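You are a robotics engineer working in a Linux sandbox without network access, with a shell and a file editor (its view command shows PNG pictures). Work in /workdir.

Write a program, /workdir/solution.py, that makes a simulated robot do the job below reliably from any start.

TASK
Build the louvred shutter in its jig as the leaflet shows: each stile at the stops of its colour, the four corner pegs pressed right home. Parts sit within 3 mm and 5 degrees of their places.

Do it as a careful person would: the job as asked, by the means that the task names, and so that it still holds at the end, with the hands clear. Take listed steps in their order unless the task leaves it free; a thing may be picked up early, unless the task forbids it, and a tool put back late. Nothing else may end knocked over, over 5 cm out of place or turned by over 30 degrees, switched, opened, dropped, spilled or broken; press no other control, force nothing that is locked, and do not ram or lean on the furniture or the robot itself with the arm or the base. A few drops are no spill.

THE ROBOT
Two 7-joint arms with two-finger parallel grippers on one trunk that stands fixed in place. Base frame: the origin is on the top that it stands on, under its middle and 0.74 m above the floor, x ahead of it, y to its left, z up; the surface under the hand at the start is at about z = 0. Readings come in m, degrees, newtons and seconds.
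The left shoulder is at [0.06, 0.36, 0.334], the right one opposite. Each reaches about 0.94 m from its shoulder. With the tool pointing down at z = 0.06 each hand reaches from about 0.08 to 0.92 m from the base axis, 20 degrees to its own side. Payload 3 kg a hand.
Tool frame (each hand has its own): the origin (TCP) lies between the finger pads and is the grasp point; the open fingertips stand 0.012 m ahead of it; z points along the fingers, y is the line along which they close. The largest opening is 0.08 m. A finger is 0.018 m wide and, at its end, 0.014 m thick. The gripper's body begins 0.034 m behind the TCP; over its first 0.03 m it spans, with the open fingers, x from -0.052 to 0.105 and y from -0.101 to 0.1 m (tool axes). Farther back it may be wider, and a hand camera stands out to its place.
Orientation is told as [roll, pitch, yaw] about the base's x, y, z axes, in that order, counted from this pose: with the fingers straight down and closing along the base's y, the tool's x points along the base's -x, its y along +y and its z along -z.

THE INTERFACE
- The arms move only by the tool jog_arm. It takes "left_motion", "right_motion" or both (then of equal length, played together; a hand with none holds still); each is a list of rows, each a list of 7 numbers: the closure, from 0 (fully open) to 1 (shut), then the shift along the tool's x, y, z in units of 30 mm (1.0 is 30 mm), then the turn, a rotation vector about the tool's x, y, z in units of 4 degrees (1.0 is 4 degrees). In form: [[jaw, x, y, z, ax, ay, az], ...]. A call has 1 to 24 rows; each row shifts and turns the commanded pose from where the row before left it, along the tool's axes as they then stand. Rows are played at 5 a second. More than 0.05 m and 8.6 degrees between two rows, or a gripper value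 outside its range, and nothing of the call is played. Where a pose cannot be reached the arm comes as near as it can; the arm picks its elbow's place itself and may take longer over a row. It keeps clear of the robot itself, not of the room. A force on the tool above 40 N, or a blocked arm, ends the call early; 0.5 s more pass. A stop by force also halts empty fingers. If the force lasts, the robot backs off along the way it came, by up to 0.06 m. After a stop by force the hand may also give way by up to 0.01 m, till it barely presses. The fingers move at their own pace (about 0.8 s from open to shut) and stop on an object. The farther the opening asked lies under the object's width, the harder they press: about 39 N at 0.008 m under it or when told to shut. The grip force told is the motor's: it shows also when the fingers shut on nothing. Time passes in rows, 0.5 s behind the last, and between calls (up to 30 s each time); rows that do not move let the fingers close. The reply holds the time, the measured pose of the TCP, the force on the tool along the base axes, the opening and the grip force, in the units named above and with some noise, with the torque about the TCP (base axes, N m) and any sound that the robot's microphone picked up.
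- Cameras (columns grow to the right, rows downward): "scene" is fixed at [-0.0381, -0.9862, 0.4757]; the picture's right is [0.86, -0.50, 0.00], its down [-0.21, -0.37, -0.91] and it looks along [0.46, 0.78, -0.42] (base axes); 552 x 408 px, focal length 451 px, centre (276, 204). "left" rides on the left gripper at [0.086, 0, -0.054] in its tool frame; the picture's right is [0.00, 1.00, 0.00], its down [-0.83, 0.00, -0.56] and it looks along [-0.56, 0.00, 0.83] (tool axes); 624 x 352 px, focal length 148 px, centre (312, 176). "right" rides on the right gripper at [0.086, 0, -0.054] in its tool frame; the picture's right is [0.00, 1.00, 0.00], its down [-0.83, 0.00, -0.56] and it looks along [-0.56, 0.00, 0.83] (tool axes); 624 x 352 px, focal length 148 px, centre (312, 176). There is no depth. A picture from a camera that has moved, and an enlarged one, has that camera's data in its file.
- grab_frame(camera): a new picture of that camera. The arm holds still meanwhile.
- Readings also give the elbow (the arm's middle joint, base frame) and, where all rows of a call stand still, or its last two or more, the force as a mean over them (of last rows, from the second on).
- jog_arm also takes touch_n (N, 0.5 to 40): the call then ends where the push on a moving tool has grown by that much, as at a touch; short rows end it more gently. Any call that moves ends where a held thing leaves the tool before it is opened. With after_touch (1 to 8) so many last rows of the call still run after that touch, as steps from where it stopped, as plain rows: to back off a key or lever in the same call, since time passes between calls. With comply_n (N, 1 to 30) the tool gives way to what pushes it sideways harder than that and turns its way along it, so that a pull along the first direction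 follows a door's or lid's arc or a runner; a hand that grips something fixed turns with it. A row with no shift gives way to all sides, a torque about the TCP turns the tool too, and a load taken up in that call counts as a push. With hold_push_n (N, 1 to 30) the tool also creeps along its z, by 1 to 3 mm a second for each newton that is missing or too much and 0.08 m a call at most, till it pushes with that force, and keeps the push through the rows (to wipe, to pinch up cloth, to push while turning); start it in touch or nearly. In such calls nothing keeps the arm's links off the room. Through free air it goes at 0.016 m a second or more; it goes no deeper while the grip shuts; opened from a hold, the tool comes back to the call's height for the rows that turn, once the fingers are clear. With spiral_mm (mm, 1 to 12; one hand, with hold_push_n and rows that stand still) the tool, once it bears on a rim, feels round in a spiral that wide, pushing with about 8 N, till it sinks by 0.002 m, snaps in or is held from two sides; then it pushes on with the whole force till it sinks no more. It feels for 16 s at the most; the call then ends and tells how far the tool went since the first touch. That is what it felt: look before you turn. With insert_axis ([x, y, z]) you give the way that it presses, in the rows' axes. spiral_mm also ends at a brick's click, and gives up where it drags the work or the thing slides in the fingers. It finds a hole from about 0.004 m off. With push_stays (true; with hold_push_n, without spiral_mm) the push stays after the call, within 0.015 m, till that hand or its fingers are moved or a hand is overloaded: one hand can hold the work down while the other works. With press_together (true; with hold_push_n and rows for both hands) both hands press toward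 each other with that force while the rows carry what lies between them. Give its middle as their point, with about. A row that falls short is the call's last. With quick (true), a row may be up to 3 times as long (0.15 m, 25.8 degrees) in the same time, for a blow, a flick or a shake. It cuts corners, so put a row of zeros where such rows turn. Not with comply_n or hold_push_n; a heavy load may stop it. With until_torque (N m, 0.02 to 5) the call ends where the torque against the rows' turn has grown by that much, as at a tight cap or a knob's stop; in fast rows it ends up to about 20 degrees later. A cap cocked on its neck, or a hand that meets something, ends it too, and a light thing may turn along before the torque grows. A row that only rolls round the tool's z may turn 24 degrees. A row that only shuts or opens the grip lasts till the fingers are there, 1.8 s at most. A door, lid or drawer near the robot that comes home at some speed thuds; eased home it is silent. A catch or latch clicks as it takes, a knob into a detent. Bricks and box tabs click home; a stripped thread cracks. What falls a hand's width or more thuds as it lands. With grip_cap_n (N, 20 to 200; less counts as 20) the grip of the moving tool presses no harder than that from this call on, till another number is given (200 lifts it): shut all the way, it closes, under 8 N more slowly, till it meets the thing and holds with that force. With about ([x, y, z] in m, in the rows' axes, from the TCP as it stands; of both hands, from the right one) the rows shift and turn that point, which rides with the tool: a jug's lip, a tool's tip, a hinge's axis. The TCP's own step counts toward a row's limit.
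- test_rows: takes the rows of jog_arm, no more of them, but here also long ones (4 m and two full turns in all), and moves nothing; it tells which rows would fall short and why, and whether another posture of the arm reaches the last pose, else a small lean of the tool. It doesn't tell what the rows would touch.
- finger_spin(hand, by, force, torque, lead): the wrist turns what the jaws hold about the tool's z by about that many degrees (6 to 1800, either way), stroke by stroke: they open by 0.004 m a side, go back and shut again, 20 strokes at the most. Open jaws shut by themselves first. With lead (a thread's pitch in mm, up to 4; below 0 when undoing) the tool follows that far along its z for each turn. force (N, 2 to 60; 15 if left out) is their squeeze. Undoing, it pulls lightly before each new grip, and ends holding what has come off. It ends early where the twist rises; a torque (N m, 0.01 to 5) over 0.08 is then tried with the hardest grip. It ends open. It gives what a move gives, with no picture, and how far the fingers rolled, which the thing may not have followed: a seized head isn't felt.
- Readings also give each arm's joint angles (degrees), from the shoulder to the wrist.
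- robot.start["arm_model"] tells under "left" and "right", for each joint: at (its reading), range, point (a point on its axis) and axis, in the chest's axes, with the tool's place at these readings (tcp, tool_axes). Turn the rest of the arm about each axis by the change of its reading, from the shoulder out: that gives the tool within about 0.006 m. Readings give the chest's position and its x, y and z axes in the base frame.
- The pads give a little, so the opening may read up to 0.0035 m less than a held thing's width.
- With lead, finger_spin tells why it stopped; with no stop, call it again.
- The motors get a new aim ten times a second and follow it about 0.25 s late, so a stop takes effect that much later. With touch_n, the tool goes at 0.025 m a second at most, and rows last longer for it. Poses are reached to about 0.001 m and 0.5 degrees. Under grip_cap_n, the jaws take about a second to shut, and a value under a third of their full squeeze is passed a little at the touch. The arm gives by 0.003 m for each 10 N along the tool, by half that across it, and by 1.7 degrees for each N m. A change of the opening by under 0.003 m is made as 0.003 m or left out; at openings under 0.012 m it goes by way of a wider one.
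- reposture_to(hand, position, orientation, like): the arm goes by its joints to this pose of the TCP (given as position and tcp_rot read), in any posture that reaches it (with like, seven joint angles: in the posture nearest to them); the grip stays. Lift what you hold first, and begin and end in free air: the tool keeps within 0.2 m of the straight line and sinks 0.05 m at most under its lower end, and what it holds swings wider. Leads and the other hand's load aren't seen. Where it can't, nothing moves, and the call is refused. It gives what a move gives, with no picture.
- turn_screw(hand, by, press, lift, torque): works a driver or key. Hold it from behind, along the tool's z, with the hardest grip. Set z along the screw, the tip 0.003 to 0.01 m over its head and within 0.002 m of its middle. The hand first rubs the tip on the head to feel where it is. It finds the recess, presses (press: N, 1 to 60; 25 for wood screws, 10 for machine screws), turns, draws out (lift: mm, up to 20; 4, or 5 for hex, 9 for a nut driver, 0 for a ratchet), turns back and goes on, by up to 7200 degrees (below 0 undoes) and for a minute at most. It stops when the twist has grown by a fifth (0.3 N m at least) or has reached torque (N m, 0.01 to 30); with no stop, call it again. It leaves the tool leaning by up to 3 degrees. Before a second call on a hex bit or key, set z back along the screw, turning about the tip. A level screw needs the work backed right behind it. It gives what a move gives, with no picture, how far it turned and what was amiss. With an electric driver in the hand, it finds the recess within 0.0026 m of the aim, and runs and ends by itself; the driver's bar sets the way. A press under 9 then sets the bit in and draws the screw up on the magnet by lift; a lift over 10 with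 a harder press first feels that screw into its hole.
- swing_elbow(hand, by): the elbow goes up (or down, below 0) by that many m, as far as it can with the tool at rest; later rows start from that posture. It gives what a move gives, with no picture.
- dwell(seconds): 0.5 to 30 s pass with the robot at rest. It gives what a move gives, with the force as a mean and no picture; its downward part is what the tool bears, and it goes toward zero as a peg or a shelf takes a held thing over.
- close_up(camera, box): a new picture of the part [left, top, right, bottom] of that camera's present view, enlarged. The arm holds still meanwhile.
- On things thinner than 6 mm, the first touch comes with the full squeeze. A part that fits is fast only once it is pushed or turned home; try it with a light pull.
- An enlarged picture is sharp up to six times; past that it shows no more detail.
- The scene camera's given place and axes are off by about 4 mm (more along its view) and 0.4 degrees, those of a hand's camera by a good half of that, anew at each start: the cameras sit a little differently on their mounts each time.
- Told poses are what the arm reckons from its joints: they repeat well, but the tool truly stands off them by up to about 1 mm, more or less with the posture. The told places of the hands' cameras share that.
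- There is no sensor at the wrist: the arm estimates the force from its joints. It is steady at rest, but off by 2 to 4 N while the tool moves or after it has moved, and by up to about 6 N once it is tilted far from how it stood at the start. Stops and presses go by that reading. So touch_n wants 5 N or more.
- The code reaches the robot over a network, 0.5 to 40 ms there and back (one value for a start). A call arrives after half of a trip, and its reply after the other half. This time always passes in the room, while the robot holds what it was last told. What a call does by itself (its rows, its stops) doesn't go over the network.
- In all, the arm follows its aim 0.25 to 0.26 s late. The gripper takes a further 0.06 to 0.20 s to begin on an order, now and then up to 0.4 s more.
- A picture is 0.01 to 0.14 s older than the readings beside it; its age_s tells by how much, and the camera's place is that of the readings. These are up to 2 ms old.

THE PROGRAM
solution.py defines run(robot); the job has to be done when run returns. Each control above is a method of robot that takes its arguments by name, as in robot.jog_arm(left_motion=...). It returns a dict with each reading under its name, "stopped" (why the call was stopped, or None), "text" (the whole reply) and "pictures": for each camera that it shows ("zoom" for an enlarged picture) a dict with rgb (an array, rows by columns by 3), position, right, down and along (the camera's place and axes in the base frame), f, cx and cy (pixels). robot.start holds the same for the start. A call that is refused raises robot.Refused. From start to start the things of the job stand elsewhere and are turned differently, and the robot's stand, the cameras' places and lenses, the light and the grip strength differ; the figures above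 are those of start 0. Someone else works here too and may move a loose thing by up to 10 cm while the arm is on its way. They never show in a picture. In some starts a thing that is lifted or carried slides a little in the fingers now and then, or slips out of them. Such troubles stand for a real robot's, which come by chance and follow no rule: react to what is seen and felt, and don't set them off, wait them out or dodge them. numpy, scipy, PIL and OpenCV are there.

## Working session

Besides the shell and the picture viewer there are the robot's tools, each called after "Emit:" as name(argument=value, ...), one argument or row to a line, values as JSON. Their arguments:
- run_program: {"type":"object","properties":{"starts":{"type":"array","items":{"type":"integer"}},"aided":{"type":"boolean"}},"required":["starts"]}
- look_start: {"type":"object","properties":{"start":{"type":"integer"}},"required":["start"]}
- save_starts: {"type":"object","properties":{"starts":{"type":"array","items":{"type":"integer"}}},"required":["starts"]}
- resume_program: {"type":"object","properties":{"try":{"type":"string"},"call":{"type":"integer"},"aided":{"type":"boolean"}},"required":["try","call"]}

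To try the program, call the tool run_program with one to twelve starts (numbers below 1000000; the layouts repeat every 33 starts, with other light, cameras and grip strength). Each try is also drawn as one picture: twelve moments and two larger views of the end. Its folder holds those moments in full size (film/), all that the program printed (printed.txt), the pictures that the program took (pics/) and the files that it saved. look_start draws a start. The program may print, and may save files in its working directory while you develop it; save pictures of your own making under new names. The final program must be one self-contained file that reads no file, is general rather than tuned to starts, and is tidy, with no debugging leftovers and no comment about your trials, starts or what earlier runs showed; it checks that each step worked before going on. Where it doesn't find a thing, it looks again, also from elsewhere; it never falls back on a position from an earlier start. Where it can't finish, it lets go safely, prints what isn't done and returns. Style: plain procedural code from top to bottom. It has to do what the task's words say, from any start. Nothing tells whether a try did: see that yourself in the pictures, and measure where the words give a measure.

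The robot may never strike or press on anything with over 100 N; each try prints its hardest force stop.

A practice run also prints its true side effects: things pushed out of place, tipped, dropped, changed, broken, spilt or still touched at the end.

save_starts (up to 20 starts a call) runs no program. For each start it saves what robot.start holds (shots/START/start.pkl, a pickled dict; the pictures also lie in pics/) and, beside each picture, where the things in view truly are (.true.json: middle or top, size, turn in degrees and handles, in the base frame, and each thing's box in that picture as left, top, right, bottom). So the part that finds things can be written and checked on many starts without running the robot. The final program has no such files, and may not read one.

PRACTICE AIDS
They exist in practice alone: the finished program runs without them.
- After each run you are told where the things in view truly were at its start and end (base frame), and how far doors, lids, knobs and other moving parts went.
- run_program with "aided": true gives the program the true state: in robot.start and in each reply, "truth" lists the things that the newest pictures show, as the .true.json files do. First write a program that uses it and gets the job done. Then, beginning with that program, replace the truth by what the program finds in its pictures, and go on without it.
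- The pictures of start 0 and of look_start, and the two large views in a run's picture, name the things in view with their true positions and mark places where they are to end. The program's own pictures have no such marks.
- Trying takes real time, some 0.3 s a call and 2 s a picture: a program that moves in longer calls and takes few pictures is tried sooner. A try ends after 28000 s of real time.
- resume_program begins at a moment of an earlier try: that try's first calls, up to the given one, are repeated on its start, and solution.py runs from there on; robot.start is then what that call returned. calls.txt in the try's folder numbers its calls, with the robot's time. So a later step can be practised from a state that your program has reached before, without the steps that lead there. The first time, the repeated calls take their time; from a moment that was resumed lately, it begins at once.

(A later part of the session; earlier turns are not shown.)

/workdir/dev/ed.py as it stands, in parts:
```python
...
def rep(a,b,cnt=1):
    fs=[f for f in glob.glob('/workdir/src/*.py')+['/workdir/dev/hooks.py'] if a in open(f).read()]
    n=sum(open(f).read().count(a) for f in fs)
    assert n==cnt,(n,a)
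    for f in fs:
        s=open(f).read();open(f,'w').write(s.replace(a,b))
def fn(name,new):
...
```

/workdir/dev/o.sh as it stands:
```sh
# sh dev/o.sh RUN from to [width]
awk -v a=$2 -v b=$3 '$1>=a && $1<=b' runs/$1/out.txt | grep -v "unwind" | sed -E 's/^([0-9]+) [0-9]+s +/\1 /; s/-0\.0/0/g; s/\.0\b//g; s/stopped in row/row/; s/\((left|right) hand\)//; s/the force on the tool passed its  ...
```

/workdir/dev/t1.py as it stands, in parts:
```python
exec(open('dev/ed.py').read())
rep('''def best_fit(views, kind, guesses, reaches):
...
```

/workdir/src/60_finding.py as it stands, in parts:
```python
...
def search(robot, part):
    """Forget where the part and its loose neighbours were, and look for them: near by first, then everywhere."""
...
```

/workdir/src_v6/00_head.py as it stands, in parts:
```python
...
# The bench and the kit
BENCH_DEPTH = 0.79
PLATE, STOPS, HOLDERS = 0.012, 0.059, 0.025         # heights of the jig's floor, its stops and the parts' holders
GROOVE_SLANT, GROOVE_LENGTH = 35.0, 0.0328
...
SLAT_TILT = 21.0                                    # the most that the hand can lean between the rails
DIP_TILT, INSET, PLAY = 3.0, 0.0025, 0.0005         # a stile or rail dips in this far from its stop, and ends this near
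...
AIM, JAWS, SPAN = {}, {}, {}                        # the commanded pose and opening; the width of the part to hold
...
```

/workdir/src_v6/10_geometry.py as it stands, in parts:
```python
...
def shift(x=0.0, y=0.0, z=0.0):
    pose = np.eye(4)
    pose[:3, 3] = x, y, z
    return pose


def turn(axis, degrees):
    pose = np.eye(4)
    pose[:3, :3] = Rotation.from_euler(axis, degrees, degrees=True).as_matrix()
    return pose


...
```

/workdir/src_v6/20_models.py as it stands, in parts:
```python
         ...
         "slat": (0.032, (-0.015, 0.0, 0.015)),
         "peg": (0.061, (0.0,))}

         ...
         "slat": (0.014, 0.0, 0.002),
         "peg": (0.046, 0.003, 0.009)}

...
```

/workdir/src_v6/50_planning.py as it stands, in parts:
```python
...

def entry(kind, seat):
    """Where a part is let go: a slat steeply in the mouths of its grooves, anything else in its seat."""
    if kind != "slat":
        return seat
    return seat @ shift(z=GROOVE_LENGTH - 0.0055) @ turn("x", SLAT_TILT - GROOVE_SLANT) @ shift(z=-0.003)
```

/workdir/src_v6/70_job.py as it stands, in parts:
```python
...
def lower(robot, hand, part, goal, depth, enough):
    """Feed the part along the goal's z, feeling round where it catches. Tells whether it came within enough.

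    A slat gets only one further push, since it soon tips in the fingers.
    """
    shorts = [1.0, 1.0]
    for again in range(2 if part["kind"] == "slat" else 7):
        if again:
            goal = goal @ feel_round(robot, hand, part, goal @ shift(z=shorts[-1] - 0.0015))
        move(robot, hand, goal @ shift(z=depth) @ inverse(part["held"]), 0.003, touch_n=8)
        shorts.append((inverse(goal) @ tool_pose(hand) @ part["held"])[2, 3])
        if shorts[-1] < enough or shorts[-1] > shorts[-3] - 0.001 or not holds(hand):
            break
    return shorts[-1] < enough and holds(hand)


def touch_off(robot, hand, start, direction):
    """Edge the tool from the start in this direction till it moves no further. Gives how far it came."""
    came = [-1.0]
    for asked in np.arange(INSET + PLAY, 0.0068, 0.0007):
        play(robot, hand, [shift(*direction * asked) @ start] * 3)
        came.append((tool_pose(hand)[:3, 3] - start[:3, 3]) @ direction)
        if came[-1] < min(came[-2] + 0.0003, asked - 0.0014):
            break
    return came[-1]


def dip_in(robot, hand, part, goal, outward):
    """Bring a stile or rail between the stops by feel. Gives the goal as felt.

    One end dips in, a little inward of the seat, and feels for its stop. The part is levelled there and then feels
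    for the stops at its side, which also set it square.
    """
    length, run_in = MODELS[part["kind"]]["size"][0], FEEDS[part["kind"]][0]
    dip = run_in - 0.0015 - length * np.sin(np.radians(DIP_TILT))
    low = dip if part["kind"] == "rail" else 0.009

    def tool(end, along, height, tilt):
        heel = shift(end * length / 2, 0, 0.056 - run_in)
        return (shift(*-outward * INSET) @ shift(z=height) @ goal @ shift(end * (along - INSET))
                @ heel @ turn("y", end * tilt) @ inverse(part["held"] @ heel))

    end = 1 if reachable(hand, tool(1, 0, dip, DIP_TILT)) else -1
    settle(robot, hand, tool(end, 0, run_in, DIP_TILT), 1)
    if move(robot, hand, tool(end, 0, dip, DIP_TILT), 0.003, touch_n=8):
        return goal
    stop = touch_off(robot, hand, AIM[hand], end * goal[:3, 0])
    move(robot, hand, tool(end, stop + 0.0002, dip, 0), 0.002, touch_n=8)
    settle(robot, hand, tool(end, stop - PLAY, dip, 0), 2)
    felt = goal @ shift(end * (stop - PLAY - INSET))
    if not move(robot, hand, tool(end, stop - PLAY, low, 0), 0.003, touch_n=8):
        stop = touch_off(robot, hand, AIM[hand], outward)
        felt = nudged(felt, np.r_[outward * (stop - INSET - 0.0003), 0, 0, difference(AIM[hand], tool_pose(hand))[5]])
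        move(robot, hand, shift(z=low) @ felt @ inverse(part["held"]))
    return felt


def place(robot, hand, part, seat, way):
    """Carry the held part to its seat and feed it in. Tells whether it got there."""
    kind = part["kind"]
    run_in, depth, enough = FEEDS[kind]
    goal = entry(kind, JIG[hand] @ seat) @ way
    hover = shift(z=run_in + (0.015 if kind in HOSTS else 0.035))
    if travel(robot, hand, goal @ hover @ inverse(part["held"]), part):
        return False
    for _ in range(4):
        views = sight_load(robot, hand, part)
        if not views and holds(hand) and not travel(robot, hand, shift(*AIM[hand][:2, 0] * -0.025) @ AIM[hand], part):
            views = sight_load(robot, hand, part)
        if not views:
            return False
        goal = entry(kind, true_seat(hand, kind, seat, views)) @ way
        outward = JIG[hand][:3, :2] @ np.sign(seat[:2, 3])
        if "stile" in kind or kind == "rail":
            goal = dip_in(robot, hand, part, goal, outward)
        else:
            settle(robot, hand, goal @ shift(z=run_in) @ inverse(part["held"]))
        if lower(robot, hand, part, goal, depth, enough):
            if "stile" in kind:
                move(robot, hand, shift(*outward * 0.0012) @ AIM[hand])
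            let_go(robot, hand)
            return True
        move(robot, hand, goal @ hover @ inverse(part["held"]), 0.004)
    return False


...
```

```bash
cd /workdir && sh dev/o.sh 032_start35 219 290 | cut -c1-150
```

```text
219 play r 11 [571.4 -346.9 90 0 0 72] err (0.7 0.4 -0.6 0.1 0.1 0.3) F [-2.8, -2.1, -2.9] o 39.9   
219 <pick True
219 >place  right rail[572.1 -346.4 49.3 0.1 0 72] [0 -150 12 0 0 0] [0 0 0 0 0 0]
220 play r 24 [334.4 -119.6 127.8 0.1 -0.1 0.2] err (0 -0.1 0.8 0 0.3 0.4) F [-1.5, -1.1, -1.4] o 39.9   q[ 32  -6   9 163   3  23  38]
222 fit#53 rail [221, 222] [334.3 -119.5 88.3 0.1 0.4 0.4] d (0 0.2 -0.2 0 0.1 0.1) sup 0.98
222 >dip_in  right rail[334.3 -119.5 88.3 0.1 0.4 0.4] [334.5 -119.7 11.7 0.1 0 -0.2] [-0. -1. -0.]
223 play r 7 [333.3 -117.5 99.1 0.1 2.8 0.1] err (0.1 -0.7 0.8 0 0.1 0.2) F [-1.7, -1.7, -3.4] o 39.9   
224 settled (0.3 0.2 0.1 0 0.1 0.2)
225 play r 9 [333.3 -117.5 85.5 0.1 2.8 0.1] err (0.2 0.3 -0.2 0 0.1 0.2) F [-0.7, -2, -2.4] o 39.9 {'touch_n': 8}  
225 >touch_off  right [333.3 -117.5 85.5 0.1 2.8 0.1] [ 1. -0.  0.]
226 play r 3 [336.3 -117.5 85.5 0.1 2.8 0.1] err (0.1 0.2 0.4 0 0.1 0.2) F [-2, -2, -2.8] o 39.9   
227 play r 3 [337 -117.5 85.5 0.1 2.8 0.1] err (0 -0.1 -0.1 0 0.1 0.2) F [-3.1, -1.9, -2.6] o 39.9   
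228 play r 3 [337.7 -117.5 85.5 0.1 2.8 0.1] err (-0.7 -0.2 0.1 0 0.2 0.2) F [-5.2, -1.3, -2.5] o 39.9   
229 play r 3 [338.4 -117.5 85.5 0.1 2.8 0.1] err (-1.4 -0.3 0.1 0 0.2 0.2) F [-5.2, -1.4, -2.5] o 39.9   
229 <touch_off 0.0037
230 play r 8 [335.7 -117.5 79.5 0.1 -0.2 0] err (0.1 -0.4 -0.1 -0.1 0.5 0.2) F [-2.3, -2.6, -2.2] o 39.9 {'touch_n': 8}  
233 settled (-0.2 0.1 0 -0.3 0.1 -0.3)
234 >touch_off  right [335 -117.5 79.5 0.1 -0.2 0] [-0. -1. -0.]
235 play r 3 [335 -120.5 79.5 0.1 -0.2 0] err (-0.1 0.9 0.5 -0.3 0 -0.3) F [-2.1, -0.8, -2.7] o 39.9   
236 play r 3 [335 -121.2 79.5 0.1 -0.2 0] err (-0.4 0.9 0.2 -0.2 -0.1 0) F [-1.9, 0.7, -1.8] o 39.9   
237 play r 3 [335 -121.9 79.5 0.1 -0.2 0] err (-0.1 1.5 0.5 -0.1 0 0) F [-2.2, 3.7, -3.5] o 39.9   
237 <touch_off 0.0029
238 <dip_in [335.2 -119.9 11.7 0.1 0 -0.2]
239 play r 14 [335 -120.1 51.1 0.1 -0.2 0] err (1.2 0.7 21.4 0 0.4 -0.4) F [1.7, -1.2, -1.9] o 39.9 {'touch_n': 8} row 6 : TOUCH 
240 play r 6 [337 -120.1 71 0.1 -0.2 0] err (-0.8 0.2 1 0.1 0.1 -0.2) F [0.5, 2.1, 1.8] o 39.9   
242 play r 6 [336.1 -118.1 71 0.1 -0.2 0] err (0.3 -1.6 1.1 -0.2 0 0) F [3.2, -4.5, 1.5] o 39.9   
245 play r 11 [336.1 -120 51.1 0.1 -0.2 0] err (-0.3 -0.5 17.2 -0.2 -0.1 0) F [-0.4, 0, -3.7] o 39.9 {'touch_n': 8} row 4 : TOUCH 
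246 play r 6 [338.1 -120 66.8 0.1 -0.2 0] err (-2.1 0.1 -0.1 0.1 -0.2 0) F [-3.8, -2.6, -3.2] o 39.9   
248 play r 6 [336.1 -118 66.8 0.1 -0.2 0] err (-0.4 -1.2 0.1 -0.1 -0.3 0) F [2.8, -5, -4.8] o 39.9   
251 play r 10 [336.1 -119.7 51.1 0.1 -0.2 0] err (-0.2 0.2 6.8 0.1 -0.2 0) F [0.3, -2.7, -2.9] o 39.9 {'touch_n': 8} row 7 : TOUCH 
252 play r 6 [338.1 -119.7 56.4 0.1 -0.2 0] err (-2.1 0.2 1.4 -0.1 -0.2 0) F [-5, -2.2, 2.7] o 39.9   
254 play r 6 [336.1 -117.7 56.4 0.1 -0.2 0] err (-0.2 -1.5 1.3 -0.4 -0.1 0) F [-0.6, -6.6, 2.1] o 39.9   
257 play r 6 [336.1 -119.9 51.1 0.1 -0.2 0] err (-0.3 -0.6 6.6 -0.4 -0.1 0) F [-0.4, -2.2, -0.7] o 39.9 {'touch_n': 8} row 4 : TOUCH 
258 play r 6 [338.1 -119.9 56.2 0.1 -0.2 0] err (-2.2 0.4 1.7 0 -0.1 0) F [-4.5, -4.5, 3.1] o 39.9   
260 play r 6 [335.9 -117.9 56.2 0.1 -0.2 0] err (-0.1 -1.2 1.6 -0.3 0 0) F [-0.1, -8.3, 2.2] o 39.9   
263 play r 6 [335.9 -119.6 51.1 0.1 -0.2 0] err (0 -0.1 6.9 0.2 0 -0.1) F [-1.4, -1.5, -1.9] o 39.9 {'touch_n': 8} row 4 : TOUCH 
264 play r 22 [335 -120.2 128.1 0.1 -0.2 0] err (-0.2 0.1 -0.1 0.3 0 0.4) F [-1, -1.8, -5.5] o 39.9   q[ 33  -6   9 163   3  22  39]
266 fit#54 rail [265, 266] [333.9 -119.4 87.4 0.3 1.7 0.2] d (-1.1 0.3 -0.3 -0.1 1.7 0) sup 0.84
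266 >dip_in  right rail[333.9 -119.4 87.4 0.3 1.7 0.2] [334.5 -119.7 11.7 0.1 0 -0.2] [-0. -1. -0.]
267 play r 7 [333.2 -117.8 99.4 0.2 1.1 0] err (0 0.4 0 0.1 0.1 0.5) F [-0.2, -1.9, -3.1] o 39.9   
268 settled (-0.1 0.4 -0.6 0.1 0.1 0)
269 play r 9 [333.2 -117.8 85.8 0.2 1.1 0] err (0.5 0.2 -0.1 0.1 0.1 0) F [-0.4, -3.2, -4.1] o 39.9 {'touch_n': 8}  
269 >touch_off  right [333.2 -117.8 85.8 0.2 1.1 0] [ 1. -0.  0.]
270 play r 3 [336.2 -117.8 85.8 0.2 1.1 0] err (-0.2 0.4 0 0.1 0.1 0) F [-0.8, -2.6, -4.3] o 39.9   
271 play r 3 [336.9 -117.8 85.8 0.2 1.1 0] err (0 0 0 0.1 0.3 0) F [-2, -2.2, -4.5] o 39.9   
272 play r 3 [337.6 -117.8 85.8 0.2 1.1 0] err (-0.7 0 0.1 0.1 0.3 0) F [-2.3, -2.2, -4.6] o 39.9   
273 play r 3 [338.3 -117.9 85.8 0.2 1.1 0] err (-1.4 0.4 0.2 0 0.3 -0.1) F [-4.9, -3.1, -3.7] o 39.9   
273 <touch_off 0.0037
274 play r 8 [335.6 -117.8 79.8 0.2 -1.9 0] err (-0.3 0.2 0 0.3 0 -0.1) F [-1.5, -2.3, -3.8] o 39.9 {'touch_n': 8}  
276 settled (0.2 0.3 -0.2 -0.1 -0.2 -0.1)
277 >touch_off  right [334.9 -117.8 79.8 0.2 -1.9 0] [-0. -1. -0.]
278 play r 3 [334.9 -120.8 79.8 0.2 -1.9 0] err (0.4 0.4 0.4 0 -0.2 0) F [-0.4, 0.4, -3.8] o 39.9   
279 play r 3 [334.9 -121.5 79.8 0.2 -1.9 0] err (0.3 1.1 0.3 0.1 -0.2 0) F [0.2, 1.7, -2.9] o 39.9   
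280 play r 3 [334.9 -122.2 79.8 0.2 -1.9 0] err (0.3 1.7 0.2 0.3 -0.3 0) F [-0.2, 4.6, -3.3] o 39.9   
280 <touch_off 0.0027
281 <dip_in [335.2 -119.6 11.7 0.1 0 -0.2]
282 play r 14 [334.9 -120.2 51.4 0.2 -1.9 0] err (-0.4 0 0.7 -0.1 -0.2 -0.1) F [-0.6, -0.2, -0.7] o 39.9 {'touch_n': 8}  
283 play r 4 [334.9 -120.2 51.4 0.2 -1.9 0] err (-0.5 0.2 -0.4 -0.1 -0.2 0) F [-0.7, 0, 0.2] o 46.9   
284 play r 9 [333.5 -120.3 91.3 0.2 -1.9 0] err (0.1 0.4 0 -0.1 -0.2 0) F [-1.6, -1.5, -2.3] o 46.9   
284 <place True
284 >sits  right rail[334.5 -119.4 11.7 0.1 0 -0.2] [0 -150 12 0 0 0]
285 play r 9 [373.8 -118.8 141.1 0 34 0] err (-0.3 0.5 0.5 -0.2 -0.3 0) F [-1.1, -0.3, -0.9] o 79.8   
287 fit#55 rail [286, 287] [334.7 -119.5 11.7 0.1 0 -0.2] d (0.2 0.2 0 0 0 0) sup 0.98
287 <sits True
287 <install True
287 >install  4
287 >choose_grip slat[290.7 -212.3 8.2 0 0 -0.1] [0 110.7 20.1 35 0 0]
287 <choose_grip <right,[0 0 32.8 0 12 0],[0 0 0 0 0 180]>
287 >pick  right slat[290.7 -212.3 8.2 0 0 -0.1] [0 0 32.8 0 12 0]
288 play r 8 [290.7 -212.3 76.1 0 12 -0.1] err (0.1 -0.2 0.4 -0.2 -0.1 -0.1) F [-0.7, -2.5, -2.3] o 17.8   
290 fit#56 slat [289, 290] [289.7 -212.7 8.3 0 0.4 -0.2] d (-1 -0.4 0 0 0.4 0) sup 0.93
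```

```bash
cd /workdir && python3 dev/sum2.py 032_start48 | grep "\[1[3-6]\]" | cut -c1-420; for n in 501 564 593; do sh dev/o.sh 032_start45 $n $((n+9)) 150 | grep -v settled; done
```

```text
  [13]@603 p c@623 c@629 c@635 c@641 c@647 c@652 c@658 c@664 c@672 c@678 c@684 c@690 c@696 c@702 c@708 c@716 c@722 c@728 c@734 c@740 c@746 c@752 placeX@753 c@760 f168(373 -485 29 -13 -89 14|0.85) f169(373 -486 30 105 -89 -104|0.42) p c@840 c@846 c@852 c@858 c@864 c@870 c@876 c@882 c@890 c@896 c@902 c@908 c@914 c@920 c@926 c@931 c@937 c@943 c@949 press_pegX@962 press_pegX@967 press_pegX@972 f193(429 136 60 41 -89 -129
  [14]@1030 p c@1047 c@1053 c@1059 c@1065 c@1071 c@1077 c@1083 c@1091 c@1097 c@1103 c@1111 c@1117 c@1123 c@1131 c@1137 c@1143 c@1149 c@1155 c@1161 c@1167 placeX@1168 c@1174 f218(372 -439 5 -14 -89 17|0.65) f219(373 -439 4 -158 -88 163|0.49) choose_gripX@1190 pickX@1192 f225(|0.00) p c@1262 c@1268 c@1274 c@1280 c@1286 c@1292 c@1298 c@1306 c@1312 c@1318 c@1324 c@1330 c@1336 c@1342 c@1350 press_pegX@1359 press_pegX@1364
  [16]@1878 f312(|0.00) f312(|0.00) f312(264 -32 82 180 -15 104|0.52) f313(263 -33 85 180 -16 94|0.29) f314(|0.00) f314(|0.00) f314(264 -100 67 5 40 -29|0.34) f315(263 -109 67 13 42 -8|0.15) f316(|0.00) f316(|0.00) f316(|0.00) f316(|0.00) f316(|0.00) f316(268 148 71 180 -11 139|0.53) f317(262 153 18 -2 -7 153|0.33) FAILED
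501 play r 6 [432.4 180 121.9 0.1 -0.3 90.4] err (-2.3 0.6 1.4 -0.4 -0.2 0.1) F [0.7, 0.8, -0.3] o 6.8   
504 play r 19 [432.4 180 78.9 0.1 -0.3 90.4] err (0.2 0.8 2.6 0 0.2 0.1) F [1, -1.3, 0.9] o 6.8 {'touch_n': 8} row 19 : TOUCH 
505 play r 4 [432.6 180.8 81.5 0.3 -0.3 90.5] err (0 0 -0.1 0 0 0) F [1.1, -1.6, 0.2] o 13.7   
506 play r 10 [432.8 180.6 121.5 0.3 -0.3 90.5] err (0 -0.1 -0.1 0 0 0) F [0.4, 0.2, -0.8] o 13.7   
506 <place True
506 >press_peg  right [97 150 15 0 0 0]
507 play r 9 [431.2 180.2 127 0 0 55.5] err (0.4 -0.2 0.3 0.2 0 -0.1) F [0.4, -0.4, -0.5] o 0   
508 play r 6 [431.2 180.2 112 0 0 55.5] err (0.6 0 -0.4 0.2 0 -0.1) F [0.6, 0.4, -0.6] o 0   
510 play r 19 [431.2 180.2 82 0 0 55.5] err (-0.2 0.3 10.8 0 0.1 -0.1) F [1.6, -0.9, -0.1] o 0 {'touch_n': 8} row 15 : TOUCH 
564 play r 6 [431.6 -120.7 122.2 -0.1 -1.5 60.3] err (0.6 0.5 1 0.2 -0.2 -0.1) F [1.5, -2.4, 0.5] o 6.8   
567 play r 19 [431.6 -120.7 79.2 -0.1 -1.5 60.3] err (0.1 -0.3 2 0.2 -0.2 -0.1) F [0, -0.9, 0.9] o 6.8 {'touch_n': 8} row 19 : TOUCH 
568 play r 4 [431.7 -121 81.2 -0.1 -1.8 60.2] err (-0.1 0 -0.1 0 0 0) F [0.4, -1, 0.3] o 13.7   
569 play r 9 [431 -122.1 121.2 -0.1 -1.8 60.2] err (0.1 -0.2 -0.6 0 0 -0.1) F [0.1, -0.5, -1.9] o 13.7   
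569 <place True
569 >press_peg  right [97 -150 15 0 0 0]
570 play r 8 [432.1 -119.8 127 0 0 32.9] err (0.1 -0.1 -0.2 0 -0.2 0) F [1.3, -0.8, -1] o 0   
571 play r 6 [432.1 -119.8 112 0 0 32.9] err (0.2 -0.2 -0.4 0 -0.2 0) F [2, -1.2, 0.3] o 0   
572 play r 20 [432.1 -119.8 82 0 0 32.9] err (0.4 -0.2 9.7 0 -0.2 0) F [1.2, 0.3, 0.2] o 0 {'touch_n': 8} row 15 : TOUCH 
573 play r 4 [432.4 -119.9 88.7 -0.1 -0.2 32.9] err (-0.1 0.7 3 0.1 -0.1 0) F [0.7, 0.3, 5.1] o 0   
596 play r 19 [238 -119.8 81.6 0 22.3 90.1] err (0.8 0.7 1.8 0.1 0.1 0.2) F [-0.2, -0.6, 0.4] o 6.8 {'touch_n': 8} row 18 : TOUCH 
597 play r 4 [238.8 -119.1 83.4 0.1 22.2 90.3] err (0 0 -0.1 0 0 0) F [0.8, -1, -0.3] o 13.7   
598 play r 9 [238.8 -104 120.4 0.1 22.2 90.3] err (0.3 -0.3 -0.2 0 0 0) F [0.4, -0.1, -1.1] o 13.7   
598 <place True
598 >press_peg  right [-97 -150 15 0 0 0]
599 play r 10 [238.9 -119.4 126.9 0 6 53.4] err (0 -0.6 -0.2 -0.1 -0.1 -0.1) F [0.1, 0.2, -0.7] o 0   
600 play r 6 [238.9 -119.4 111.9 0 6 53.4] err (-0.1 -0.7 0.6 -0.1 -0.1 -0.1) F [0.9, -0.1, 0.7] o 0   
602 play r 20 [238.9 -119.4 81.9 0 6 53.4] err (0.5 0.6 10.9 -0.1 -0.1 -0.1) F [1.5, -0.4, 0.5] o 0 {'touch_n': 8} row 13 : TOUCH 
```

```bash
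cd /workdir && grep -h "left the tool" runs/029_*/out.txt runs/031*/out.txt runs/032_*/out.txt | grep play | sed -E 's/err.*o /o /' | cut -c1-170; python3 - <<'EOF'
import re,glob
for d in sorted(glob.glob('runs/029_*')+glob.glob('runs/032_*')):
    L=open(d+'/out.txt').read().split('\n');out=[]
    for i,l in enumerate(L):
        if '>place' in l and 'peg' in l:
            for m in L[i+1:i+6]:
                if 'left the tool' in m: out.append('DROP');break
                r=re.search(r'fit#\d+ peg .* d \((.*?)\)',m)
                if r:
                    v=[float(x) for x in r.group(1).split()];out.append('%.0f/%.0f'%(v[2],max(abs(v[3]),abs(v[4]))));break
    print(d[5:],out[:9])
EOF
```

```text
156 179s    play l 30 [238.0 29.9 130.3 -0.1 17.9 -90.1] o 0.0  stopped in row 16 (left hand): the held thing left the tool q[ 23  -1  18 156   3  42   3]
547 838s    play l 43 [306.6 -279.9 120.9 0.3 -0.0 -179.9] o 0.0  stopped in row 4 (left hand): the held thing left the tool q[ 40  18  15 132 -26  48  65]
164 227s    play r 31 [335.8 180.4 128.0 -0.1 0.2 179.7] o 0.0  stopped in row 3 (right hand): the held thing left the tool q[ 16   0  -8 157  -1  23 -75]
128 176s    play l 30 [237.9 30.5 130.2 0.2 17.9 -90.0] o 0.0  stopped in row 15 (left hand): the held thing left the tool q[ 23  -1  17 157   3  42   4]
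597 962s    play r 21 [431.4 -119.9 136.4 -0.1 0.2 59.6] o 0.0  stopped in row 12 (right hand): the held thing left the tool q[ 14   1  -1 154   0  25 -24]
487 780s    play r 43 [432.8 179.0 136.9 -0.1 0.2 89.9] o 0.0  stopped in row 14 (right hand): the held thing left the tool q[  5   4  -4 152   0  24 -26]
511 834s    play r 33 [432.9 179.0 137.3 0.1 -0.1 89.6] o 0.0  stopped in row 14 (right hand): the held thing left the tool q[ 36  16 -12 134   6  31 -30]
612 959s    play r 46 [239.2 181.6 138.0 -0.2 12.2 89.5] o 0.0  stopped in row 19 (right hand): the held thing left the tool q[ 38   1 -24 149  -6  42 -16]
260 378s    play r 10 [289.5 -246.9 83.2 0.0 18.0 0.2] o 0.0  stopped in row 9 (right hand): the held thing left the tool 
133 171s    play l 11 [370.2 337.6 81.0 0.0 0.0 -0.9] o 0.0  stopped in row 9 (left hand): the held thing left the tool 
427 677s    play r 24 [335.5 -87.7 97.8 22.0 20.4 8.3] o 0.0  stopped in row 15 (right hand): the held thing left the tool q[ 20  -2  -1 155  26  47  -6]
563 938s    play r 46 [236.7 180.0 138.3 -0.2 11.6 90.2] o 0.0  stopped in row 14 (right hand): the held thing left the tool q[ 42  19  18 123 -13  50 -10]
109 116s    play l 11 [370.0 267.5 81.0 0.0 0.0 1.0] o 0.0  stopped in row 9 (left hand): the held thing left the tool 
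245 360s    play r 47 [395.5 -119.7 128.6 0.0 5.9 0.5] o 0.0  stopped in row 12 (right hand): the held thing left the tool q[  10    5    1  150  -11   21 -130]
434 691s    play l 31 [432.0 69.8 112.8 0.3 -6.1 -89.9] o 6.7  stopped in row 21 (left hand): the held thing left the tool q[  18    8    7  150   13   24 -113]
029_start33 ['-2/0', '-1/0', '-1/1', '-1/1']
029_start34 ['-1/0', '-0/0', '-0/1', '-0/0']
029_start35 ['-1/1', '-1/0', '-2/1', '-1/0']
029_start36 ['-0/0', '-0/0', '-1/1', '-1/0']
029_start37 []
029_start38 ['-1/0', '-2/1', '-2/1', '-1/1']
029_start39 ['-2/0', '-1/0', '-1/1', '-1/0']
029_start40 ['-1/0', '-1/0', '-1/1', '-1/0']
029_start41 ['-0/2', '-0/0', '-1/1', '-1/0']
029_start42 ['-1/1', '-1/0', '-1/1', '-1/1']
029_start43 ['-1/1', '-1/0', '-1/1', '-1/0']
029_start44 ['-1/1', '-1/0', '-1/2', '-1/1']
032_start35 ['-1/1', '-2/0', 'DROP', '2/1', '-1/0']
032_start40 ['DROP', 'DROP', '-1/1', '-1/0', '-1/2', '-1/0']
032_start43 ['-1/1', 'DROP', '-3/1', '-1/1', '-1/0']
032_start45 ['-0/0', '-1/0', '-1/1', '-0/0']
032_start46 ['-1/1', '-1/0', '-1/1', '-1/0']
032_start47 ['-1/1', '-0/0', '-0/1', '-1/0']
032_start48 ['-2/1', '-2/1', '-4/1', '-6/1', '-2/1', '-1/0', '-2/2']
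032_start49 ['-1/0', 'DROP', '-1/2', '-1/1']
032_start50 ['-1/0', '-1/0', '-1/1', '-1/0']
032_start51 ['-1/1', '-1/0', '-1/1', '-1/0']
032_start52 ['-1/1', '-1/0', '-1/1', '-1/1']
032_start53 ['-1/0', '-1/0', '-1/1', '-1/0']
```

```bash
cd /workdir && sh dev/o.sh 032_start40 409 436 190; echo; sh dev/o.sh 032_start50 258 300 190 | grep -v "fit#"
```

```text
409 fit#85 blue stile [408, 409] [432.7 29.6 12.5 -0.1 0 -90.1] d (0.3 0.7 0.3 0 0 0) sup 0.71
409 fit#86 red stile [408, 409] [237.9 30.1 12.6 0 0 -90.1] d (-0.5 0.7 0.3 0 0 0) sup 0.67
409 fit#87 louvre [408, 409] [335.1 -52 21.4 35 0 -0.1] d (0 -0.6 0.8 0 0 0) sup 1.00
409 <sits True
409 <install True
409 >install  11
409 >choose_grip cover strip[350.4 412.4 0.5 0 0 0.1] [97 0 47 0 0 -90]
409 <choose_grip <left,[0 0 14.4 0 6 0],[0 0 0 0 0 0]>
409 >pick  left cover strip[350.4 412.4 0.5 0 0 0.1] [0 0 14.4 0 6 0]
410 play r 18 [420 -520 320 0 15 0] err (-0.8 -1.5 -1.3 0.2 -0.1 0) F [-0.4, -0.2, 0.8] o 80   q[ 14 -21 -33 137 -16  76 -10]
411 play l 12 [350.4 412.4 70 0 6 0.1] err (-0.3 0.5 -0.3 0.3 0.1 0.3) F [0.3, 0.8, 0.1] o 47.9   
413 fit#88 cover strip [412, 413] [350.7 412.3 0.3 0 0 0.1] d (0.3 -0.2 -0.2 0 0 0) sup 1.00
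414 play l 11 [350.7 412.3 35.7 0 6 0.1] err (-0.4 1 0.2 0.3 0.1 0.3) F [0.5, -0.4, -0.6] o 47.9 {'touch_n': 12}  
417 settled (0.4 -0.3 0.3 0 0.3 0.2)
418 play l 9 [350.7 412.3 14.7 0 6 0.1] err (-0.2 -0.8 8.6 0.1 0.3 0.2) F [0.4, -0.2, 0.8] o 47.9 {'touch_n': 12} row 6 : LIMIT at 40 N 
418 <pick False
419 play l 9 [354.9 411.5 63.1 0.1 6.3 0.3] err (0.1 -0.4 -0.2 -0.1 0 -0.1) F [0.8, -0.3, -2.2] o 47.9   
419 >search  cover strip[350.7 412.3 0.3 0 0 0.1]
419 >survey  <<left,0.3507,0.4123>,<left,0.4307,0.3123>,<left,0.3200,0.4000>,<left,0.4600,0.4200>,<right,0.3000,-0.3800>,<right,0.5500,-0.3800>>
420 play l 11 [429.7 412.4 307.8 0 34 0] err (0.3 0.7 -0.1 -0.2 -0.1 0.1) F [1.5, 0.7, -2] o 79.9   
422 fit#89 cover strip [422] [283.7 500.1 0.4 0 0 0.6] d (1 0.8 0.4 0 0 0.6) sup 0.67
423 fit#90 cover strip [423] [442.1 427.4 0.1 0 0 0.6] d (0.4 0.2 0.1 0 0 0.6) sup 1.00
423 <survey None
423 <search None
423 >choose_grip cover strip[442.1 427.4 0.1 0 0 0.6] [97 0 47 0 0 -90]
423 <choose_grip <left,[0 0 14 0 0 0],[0 0 0 0 0 0]>
423 >pick  left cover strip[442.1 427.4 0.1 0 0 0.6] [0 0 14 0 0 0]
424 play l 10 [442.1 427.4 70 0 0 0.6] err (0 -0.4 -0.5 0.1 0.2 -0.2) F [-0.2, -0.3, 0] o 47.9   
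426 fit#91 cover strip [425, 426] [442.6 427.2 0 0 0 0.6] d (0.5 -0.2 -0.1 0 0 0) sup 1.00
427 play l 11 [442.6 427.2 35 0 0 0.6] err (-0.2 0 -0.2 0.1 0.1 -0.2) F [0.1, -0.4, 0.5] o 47.9 {'touch_n': 12}  
430 settled (-0.3 0.1 -0.3 0 0 -0.1)
431 play l 9 [442.6 427.2 14 0 0 0.6] err (0.4 -0.3 0.3 0 0 -0.1) F [-0.7, -0.1, 0.2] o 47.9 {'touch_n': 12}  
432 play l 4 [442.6 427.2 14 0 0 0.6] err (0.4 -0.3 0.3 0 0 -0.1) F [-0.6, -0.2, 0.7] o 35.4   
433 play l 11 [442.6 427.2 64 0 0 0.6] err (0.1 -0.2 -0.1 0 0 -0.1) F [-0.5, -0.6, -2.4] o 35.4   
433 <pick True
433 >place  left cover strip[442.3 427 49.6 0 0 0.6] [97 0 47 0 0 -90] [0 0 0 0 0 0]
435 play l 31 [431.8 29.9 112.5 -0.1 0 -90] err (0.2 -0.3 -0.7 0 -0.1 -0.1) F [-0.9, -0.9, -1.5] o 35.4   q[ 20  15  21 138 -11  28 -40]

258 play r 21 [530.3 -323.5 188.5 0 6 30] err (-0.9 -0.6 0.4 0.2 0.1 0) F [0.4, -2.5, 1] o 79.7   q[ 12   2  -7 138  -3  45 -23]
260 play r 16 [588.3 -340 188.5 0 6 120] err (-0.3 -0.4 0.6 0 0.1 -0.1) F [-1.6, -1.5, -0.6] o 79.7   q[   6    8   -3  133   -8   37 -110]
261 <spot_fallen None
261 <search None
261 >choose_grip rail[567.3 -304 0 0 0.1 160.6] [0 -150 12 0 0 0]
261 <choose_grip <right,[-60 0 41.5 0 22 180],[0 0 0 0 0 180]>
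261 >pick  right rail[567.3 -304 0 0 0.1 160.6] [-60 0 41.5 0 22 180]
263 play r 25 [623.8 -324 76.6 0 21.9 -19.4] err (-1.2 0.7 1 0.2 0.1 0) F [-0.9, -3, 0] o 51.8   q[ 13  36 -13 106  17  62  10]
266 TEXT the right forearm leant on something, up to 31 N
266 play r 7 [623.5 -323.9 62.6 0 21.9 -19.4] err (0.6 -0.7 2.8 0.3 0 -0.2) F [2.3, -1.9, 0.8] o 51.8 {'touch_n': 12} row 6 : the arm was blocked (forearm on something outside) 
266 <pick False
267 TEXT the right forearm leant on something, up to 5 N
267 play r 10 [638.2 -329.8 102.5 0.3 22 -19.5] err (-0.2 -0.6 0.2 0 0 -0.1) F [0.5, -2.3, -0.8] o 51.8   
267 >search  rail[567 -304 0 0 0.1 160.6]
267 >spot_fallen  right rail 0.5670 -0.3040
268 play r 14 [567.7 -284.2 259.1 0 20 -90] err (-0.2 0.2 -0.1 -0.1 -0.1 0.1) F [1.1, -4.4, -0.3] o 79.7   
270 play r 20 [500 -341.9 247.2 0 6 30] err (0.2 -0.2 -0.3 -0.1 0.2 0) F [1, -2.3, -0.2] o 79.7   q[ 20  -9 -17 141  -7  54 -22]
272 play r 16 [604.9 -371.1 247.2 0 6 120] err (-0.2 0 0 0.1 0.2 -0.1) F [-2.6, -2.1, -0.2] o 79.7   q[  19    4  -19  128   -5   46 -116]
275 play r 33 [568 -300.9 194.6 0 20 -90] err (-0.4 0 0.5 0 0.2 0) F [0.1, -3.8, 0] o 79.7   q[ 30   7 -28 133  34  45  67]
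277 play r 21 [530 -323.6 189.1 0 6 30] err (-0.1 -0.1 0.7 0.1 0 -0.3) F [0.5, -2, -0.9] o 79.7   q[ 32   2 -26 138  -2  45 -23]
279 play r 16 [588.1 -340.1 189.1 0 6 120] err (-0.1 0.1 0.6 -0.1 0.2 -0.2) F [-1.5, -1.5, -2.2] o 79.7   q[  24    8  -20  133   -4   37 -113]
280 <spot_fallen None
280 <search None
280 >choose_grip rail[567.3 -303.9 0.1 0 0.1 160.6] [0 -150 12 0 0 0]
280 <choose_grip None
280 >fish_out  rail[567.3 -303.9 0.1 0 0.1 160.6]
281 play r 10 [592.8 -334.9 99.9 -15 0.1 160.6] err (-0.5 0.2 0.8 0 -0.2 -0.1) F [-0.7, -3.7, 0.9] o 62.7   
282 play r 14 [597.1 -322.9 52.6 -15 0.1 160.6] err (-0.3 0 0.6 0 -0.2 -0.1) F [-0.5, -1.1, 1.7] o 62.7 {'touch_n': 12}  
285 settled (-0.1 0 0.4 -0.2 0.2 -0.1)
286 play r 20 [599.2 -317.1 29.4 -15 0.1 160.6] err (0 -0.1 0.2 0 -0.2 -0.1) F [1.6, -1.4, 1.5] o 62.7 {'touch_n': 6}  
287 play r 4 [599.2 -317.1 29.4 -15 0.1 160.6] err (0.3 0 1.1 0 -0.4 -0.1) F [2.3, -2.6, 3.4] o 40   
288 play r 21 [591.9 -337.3 109.6 -15 0.1 160.6] err (0.2 0 0.7 0.3 0.1 -0.1) F [-0.1, -1.6, -2.9] o 40 {'touch_n': 15}  
288 >put_down  right rail[567.3 -303.9 0.1 0 0.1 160.6]
290 play r 40 [545.5 -420 110 0 0 0] err (0.5 -0.6 0 0.3 0.2 0.3) F [0.2, -2.8, -1.5] o 40   q[ 45  22 -49 138  32  32 -30]
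293 settled (-0.2 0.6 0.1 -0.1 0.3 -0.1)
295 play r 37 [545.5 -420 12 0 0 0] err (-0.4 -0.1 14.1 -0.1 0.2 -0.1) F [-0.7, -1.7, -1] o 40 {'touch_n': 8} row 7 : TOUCH 
295 <put_down None
296 play r 4 [545.1 -420.1 26.1 -0.1 0.2 -0.1] err (0.2 -0.1 -0.1 0 0 -0.1) F [0.4, -2.3, 2.1] o 47   
297 play r 10 [545.2 -420 66.1 -0.1 0.2 -0.1] err (0 0.1 0.2 0 0 -0.1) F [1.5, -1.7, 0] o 47   
297 >search  rail[579.5 -414.4 -5.8 14.9 0.2 -0.1]
297 >spot_fallen  right rail 0.5795 -0.4144
298 play r 10 [400 -360 200 0 15 0] err (-0.3 -0.5 0.2 -0.2 -0.1 0) F [1.3, -1.1, 0] o 80   
300 play r 16 [580.2 -337.4 247.2 0 6 -90] err (-0.5 -0.7 -0.6 0.2 0.3 -0.2) F [-0.5, -3.3, 0.8] o 80   q[ -2   2   3 130   8  49  86]
```

```bash
cd /workdir && python3 - <<'EOF'
exec(open('dev/ed.py').read())
rep("BENCH_DEPTH = 0.79","BENCH_DEPTH = 0.77")
rep('"peg": (0.061, (0.0,))}','"peg": (0.051, (0.0,))}')
rep('"peg": (0.046, 0.003, 0.009)}','"peg": (0.035, 0.0, 0.004)}')
fn('entry','''def entry(kind, seat):
    """Where a part is let go: a slat steeply in the mouths of its grooves, a peg just over its tight hole."""
    if kind == "slat":
        return seat @ shift(z=GROOVE_LENGTH - 0.0055) @ turn("x", SLAT_TILT - GROOVE_SLANT) @ shift(z=-0.003)
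    return seat @ shift(z=0.011) if kind == "peg" else seat
''')
rep('for again in range(2 if part["kind"] == "slat" else 7):','for again in range(2 if part["kind"] == "slat" else 4):')
rep('for asked in np.arange(INSET + PLAY, 0.0068, 0.0007):','for asked in np.arange(INSET + 0.0012, 0.0068, 0.0007):')
rep('outward * (stop - INSET - 0.0003)','outward * (stop - INSET + 0.0004)')
rep('''The part is levelled there and then feels
    for the stops at its side, which also set it square.''','''The part is levelled there and then feels
    for the stops at its side, which set it square and guide it down.''')
rep('''    for _ in range(4):
        views = sight_load''','''    for _ in range(5):
        views = sight_load''')
rep('shift(*outward * 0.0012) @ AIM[hand]','shift(*outward * 0.0006) @ AIM[hand]')
EOF
sh dev/build.sh; tail -12 src/50_planning.py; grep -n "outward" src/70_job.py
```

```text
undefined [] unused []
                return ways[-1]
            tried.add(patch)
    return None


def entry(kind, seat):
    """Where a part is let go: a slat steeply in the mouths of its grooves, a peg just over its tight hole."""
    if kind == "slat":
        return seat @ shift(z=GROOVE_LENGTH - 0.0055) @ turn("x", SLAT_TILT - GROOVE_SLANT) @ shift(z=-0.003)
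    return seat @ shift(z=0.011) if kind == "peg" else seat


115:        outward = (seat[:3, 3] - JIG[hand][:3, 3]) * (1, 1, 0)
116:        return shift(*(outward / np.linalg.norm(outward) * 0.0003)) @ seat
173:def dip_in(robot, hand, part, goal, outward):
185:        return (shift(*-outward * INSET) @ shift(z=height) @ goal @ shift(end * (along - INSET))
197:        stop = touch_off(robot, hand, AIM[hand], outward)
198:        felt = nudged(felt, np.r_[outward * (stop - INSET + 0.0004), 0, 0, difference(AIM[hand], tool_pose(hand))[5]])
218:        outward = JIG[hand][:3, :2] @ np.sign(seat[:2, 3])
220:            goal = dip_in(robot, hand, part, goal, outward)
225:                move(robot, hand, shift(*outward * 0.0006) @ AIM[hand])
```

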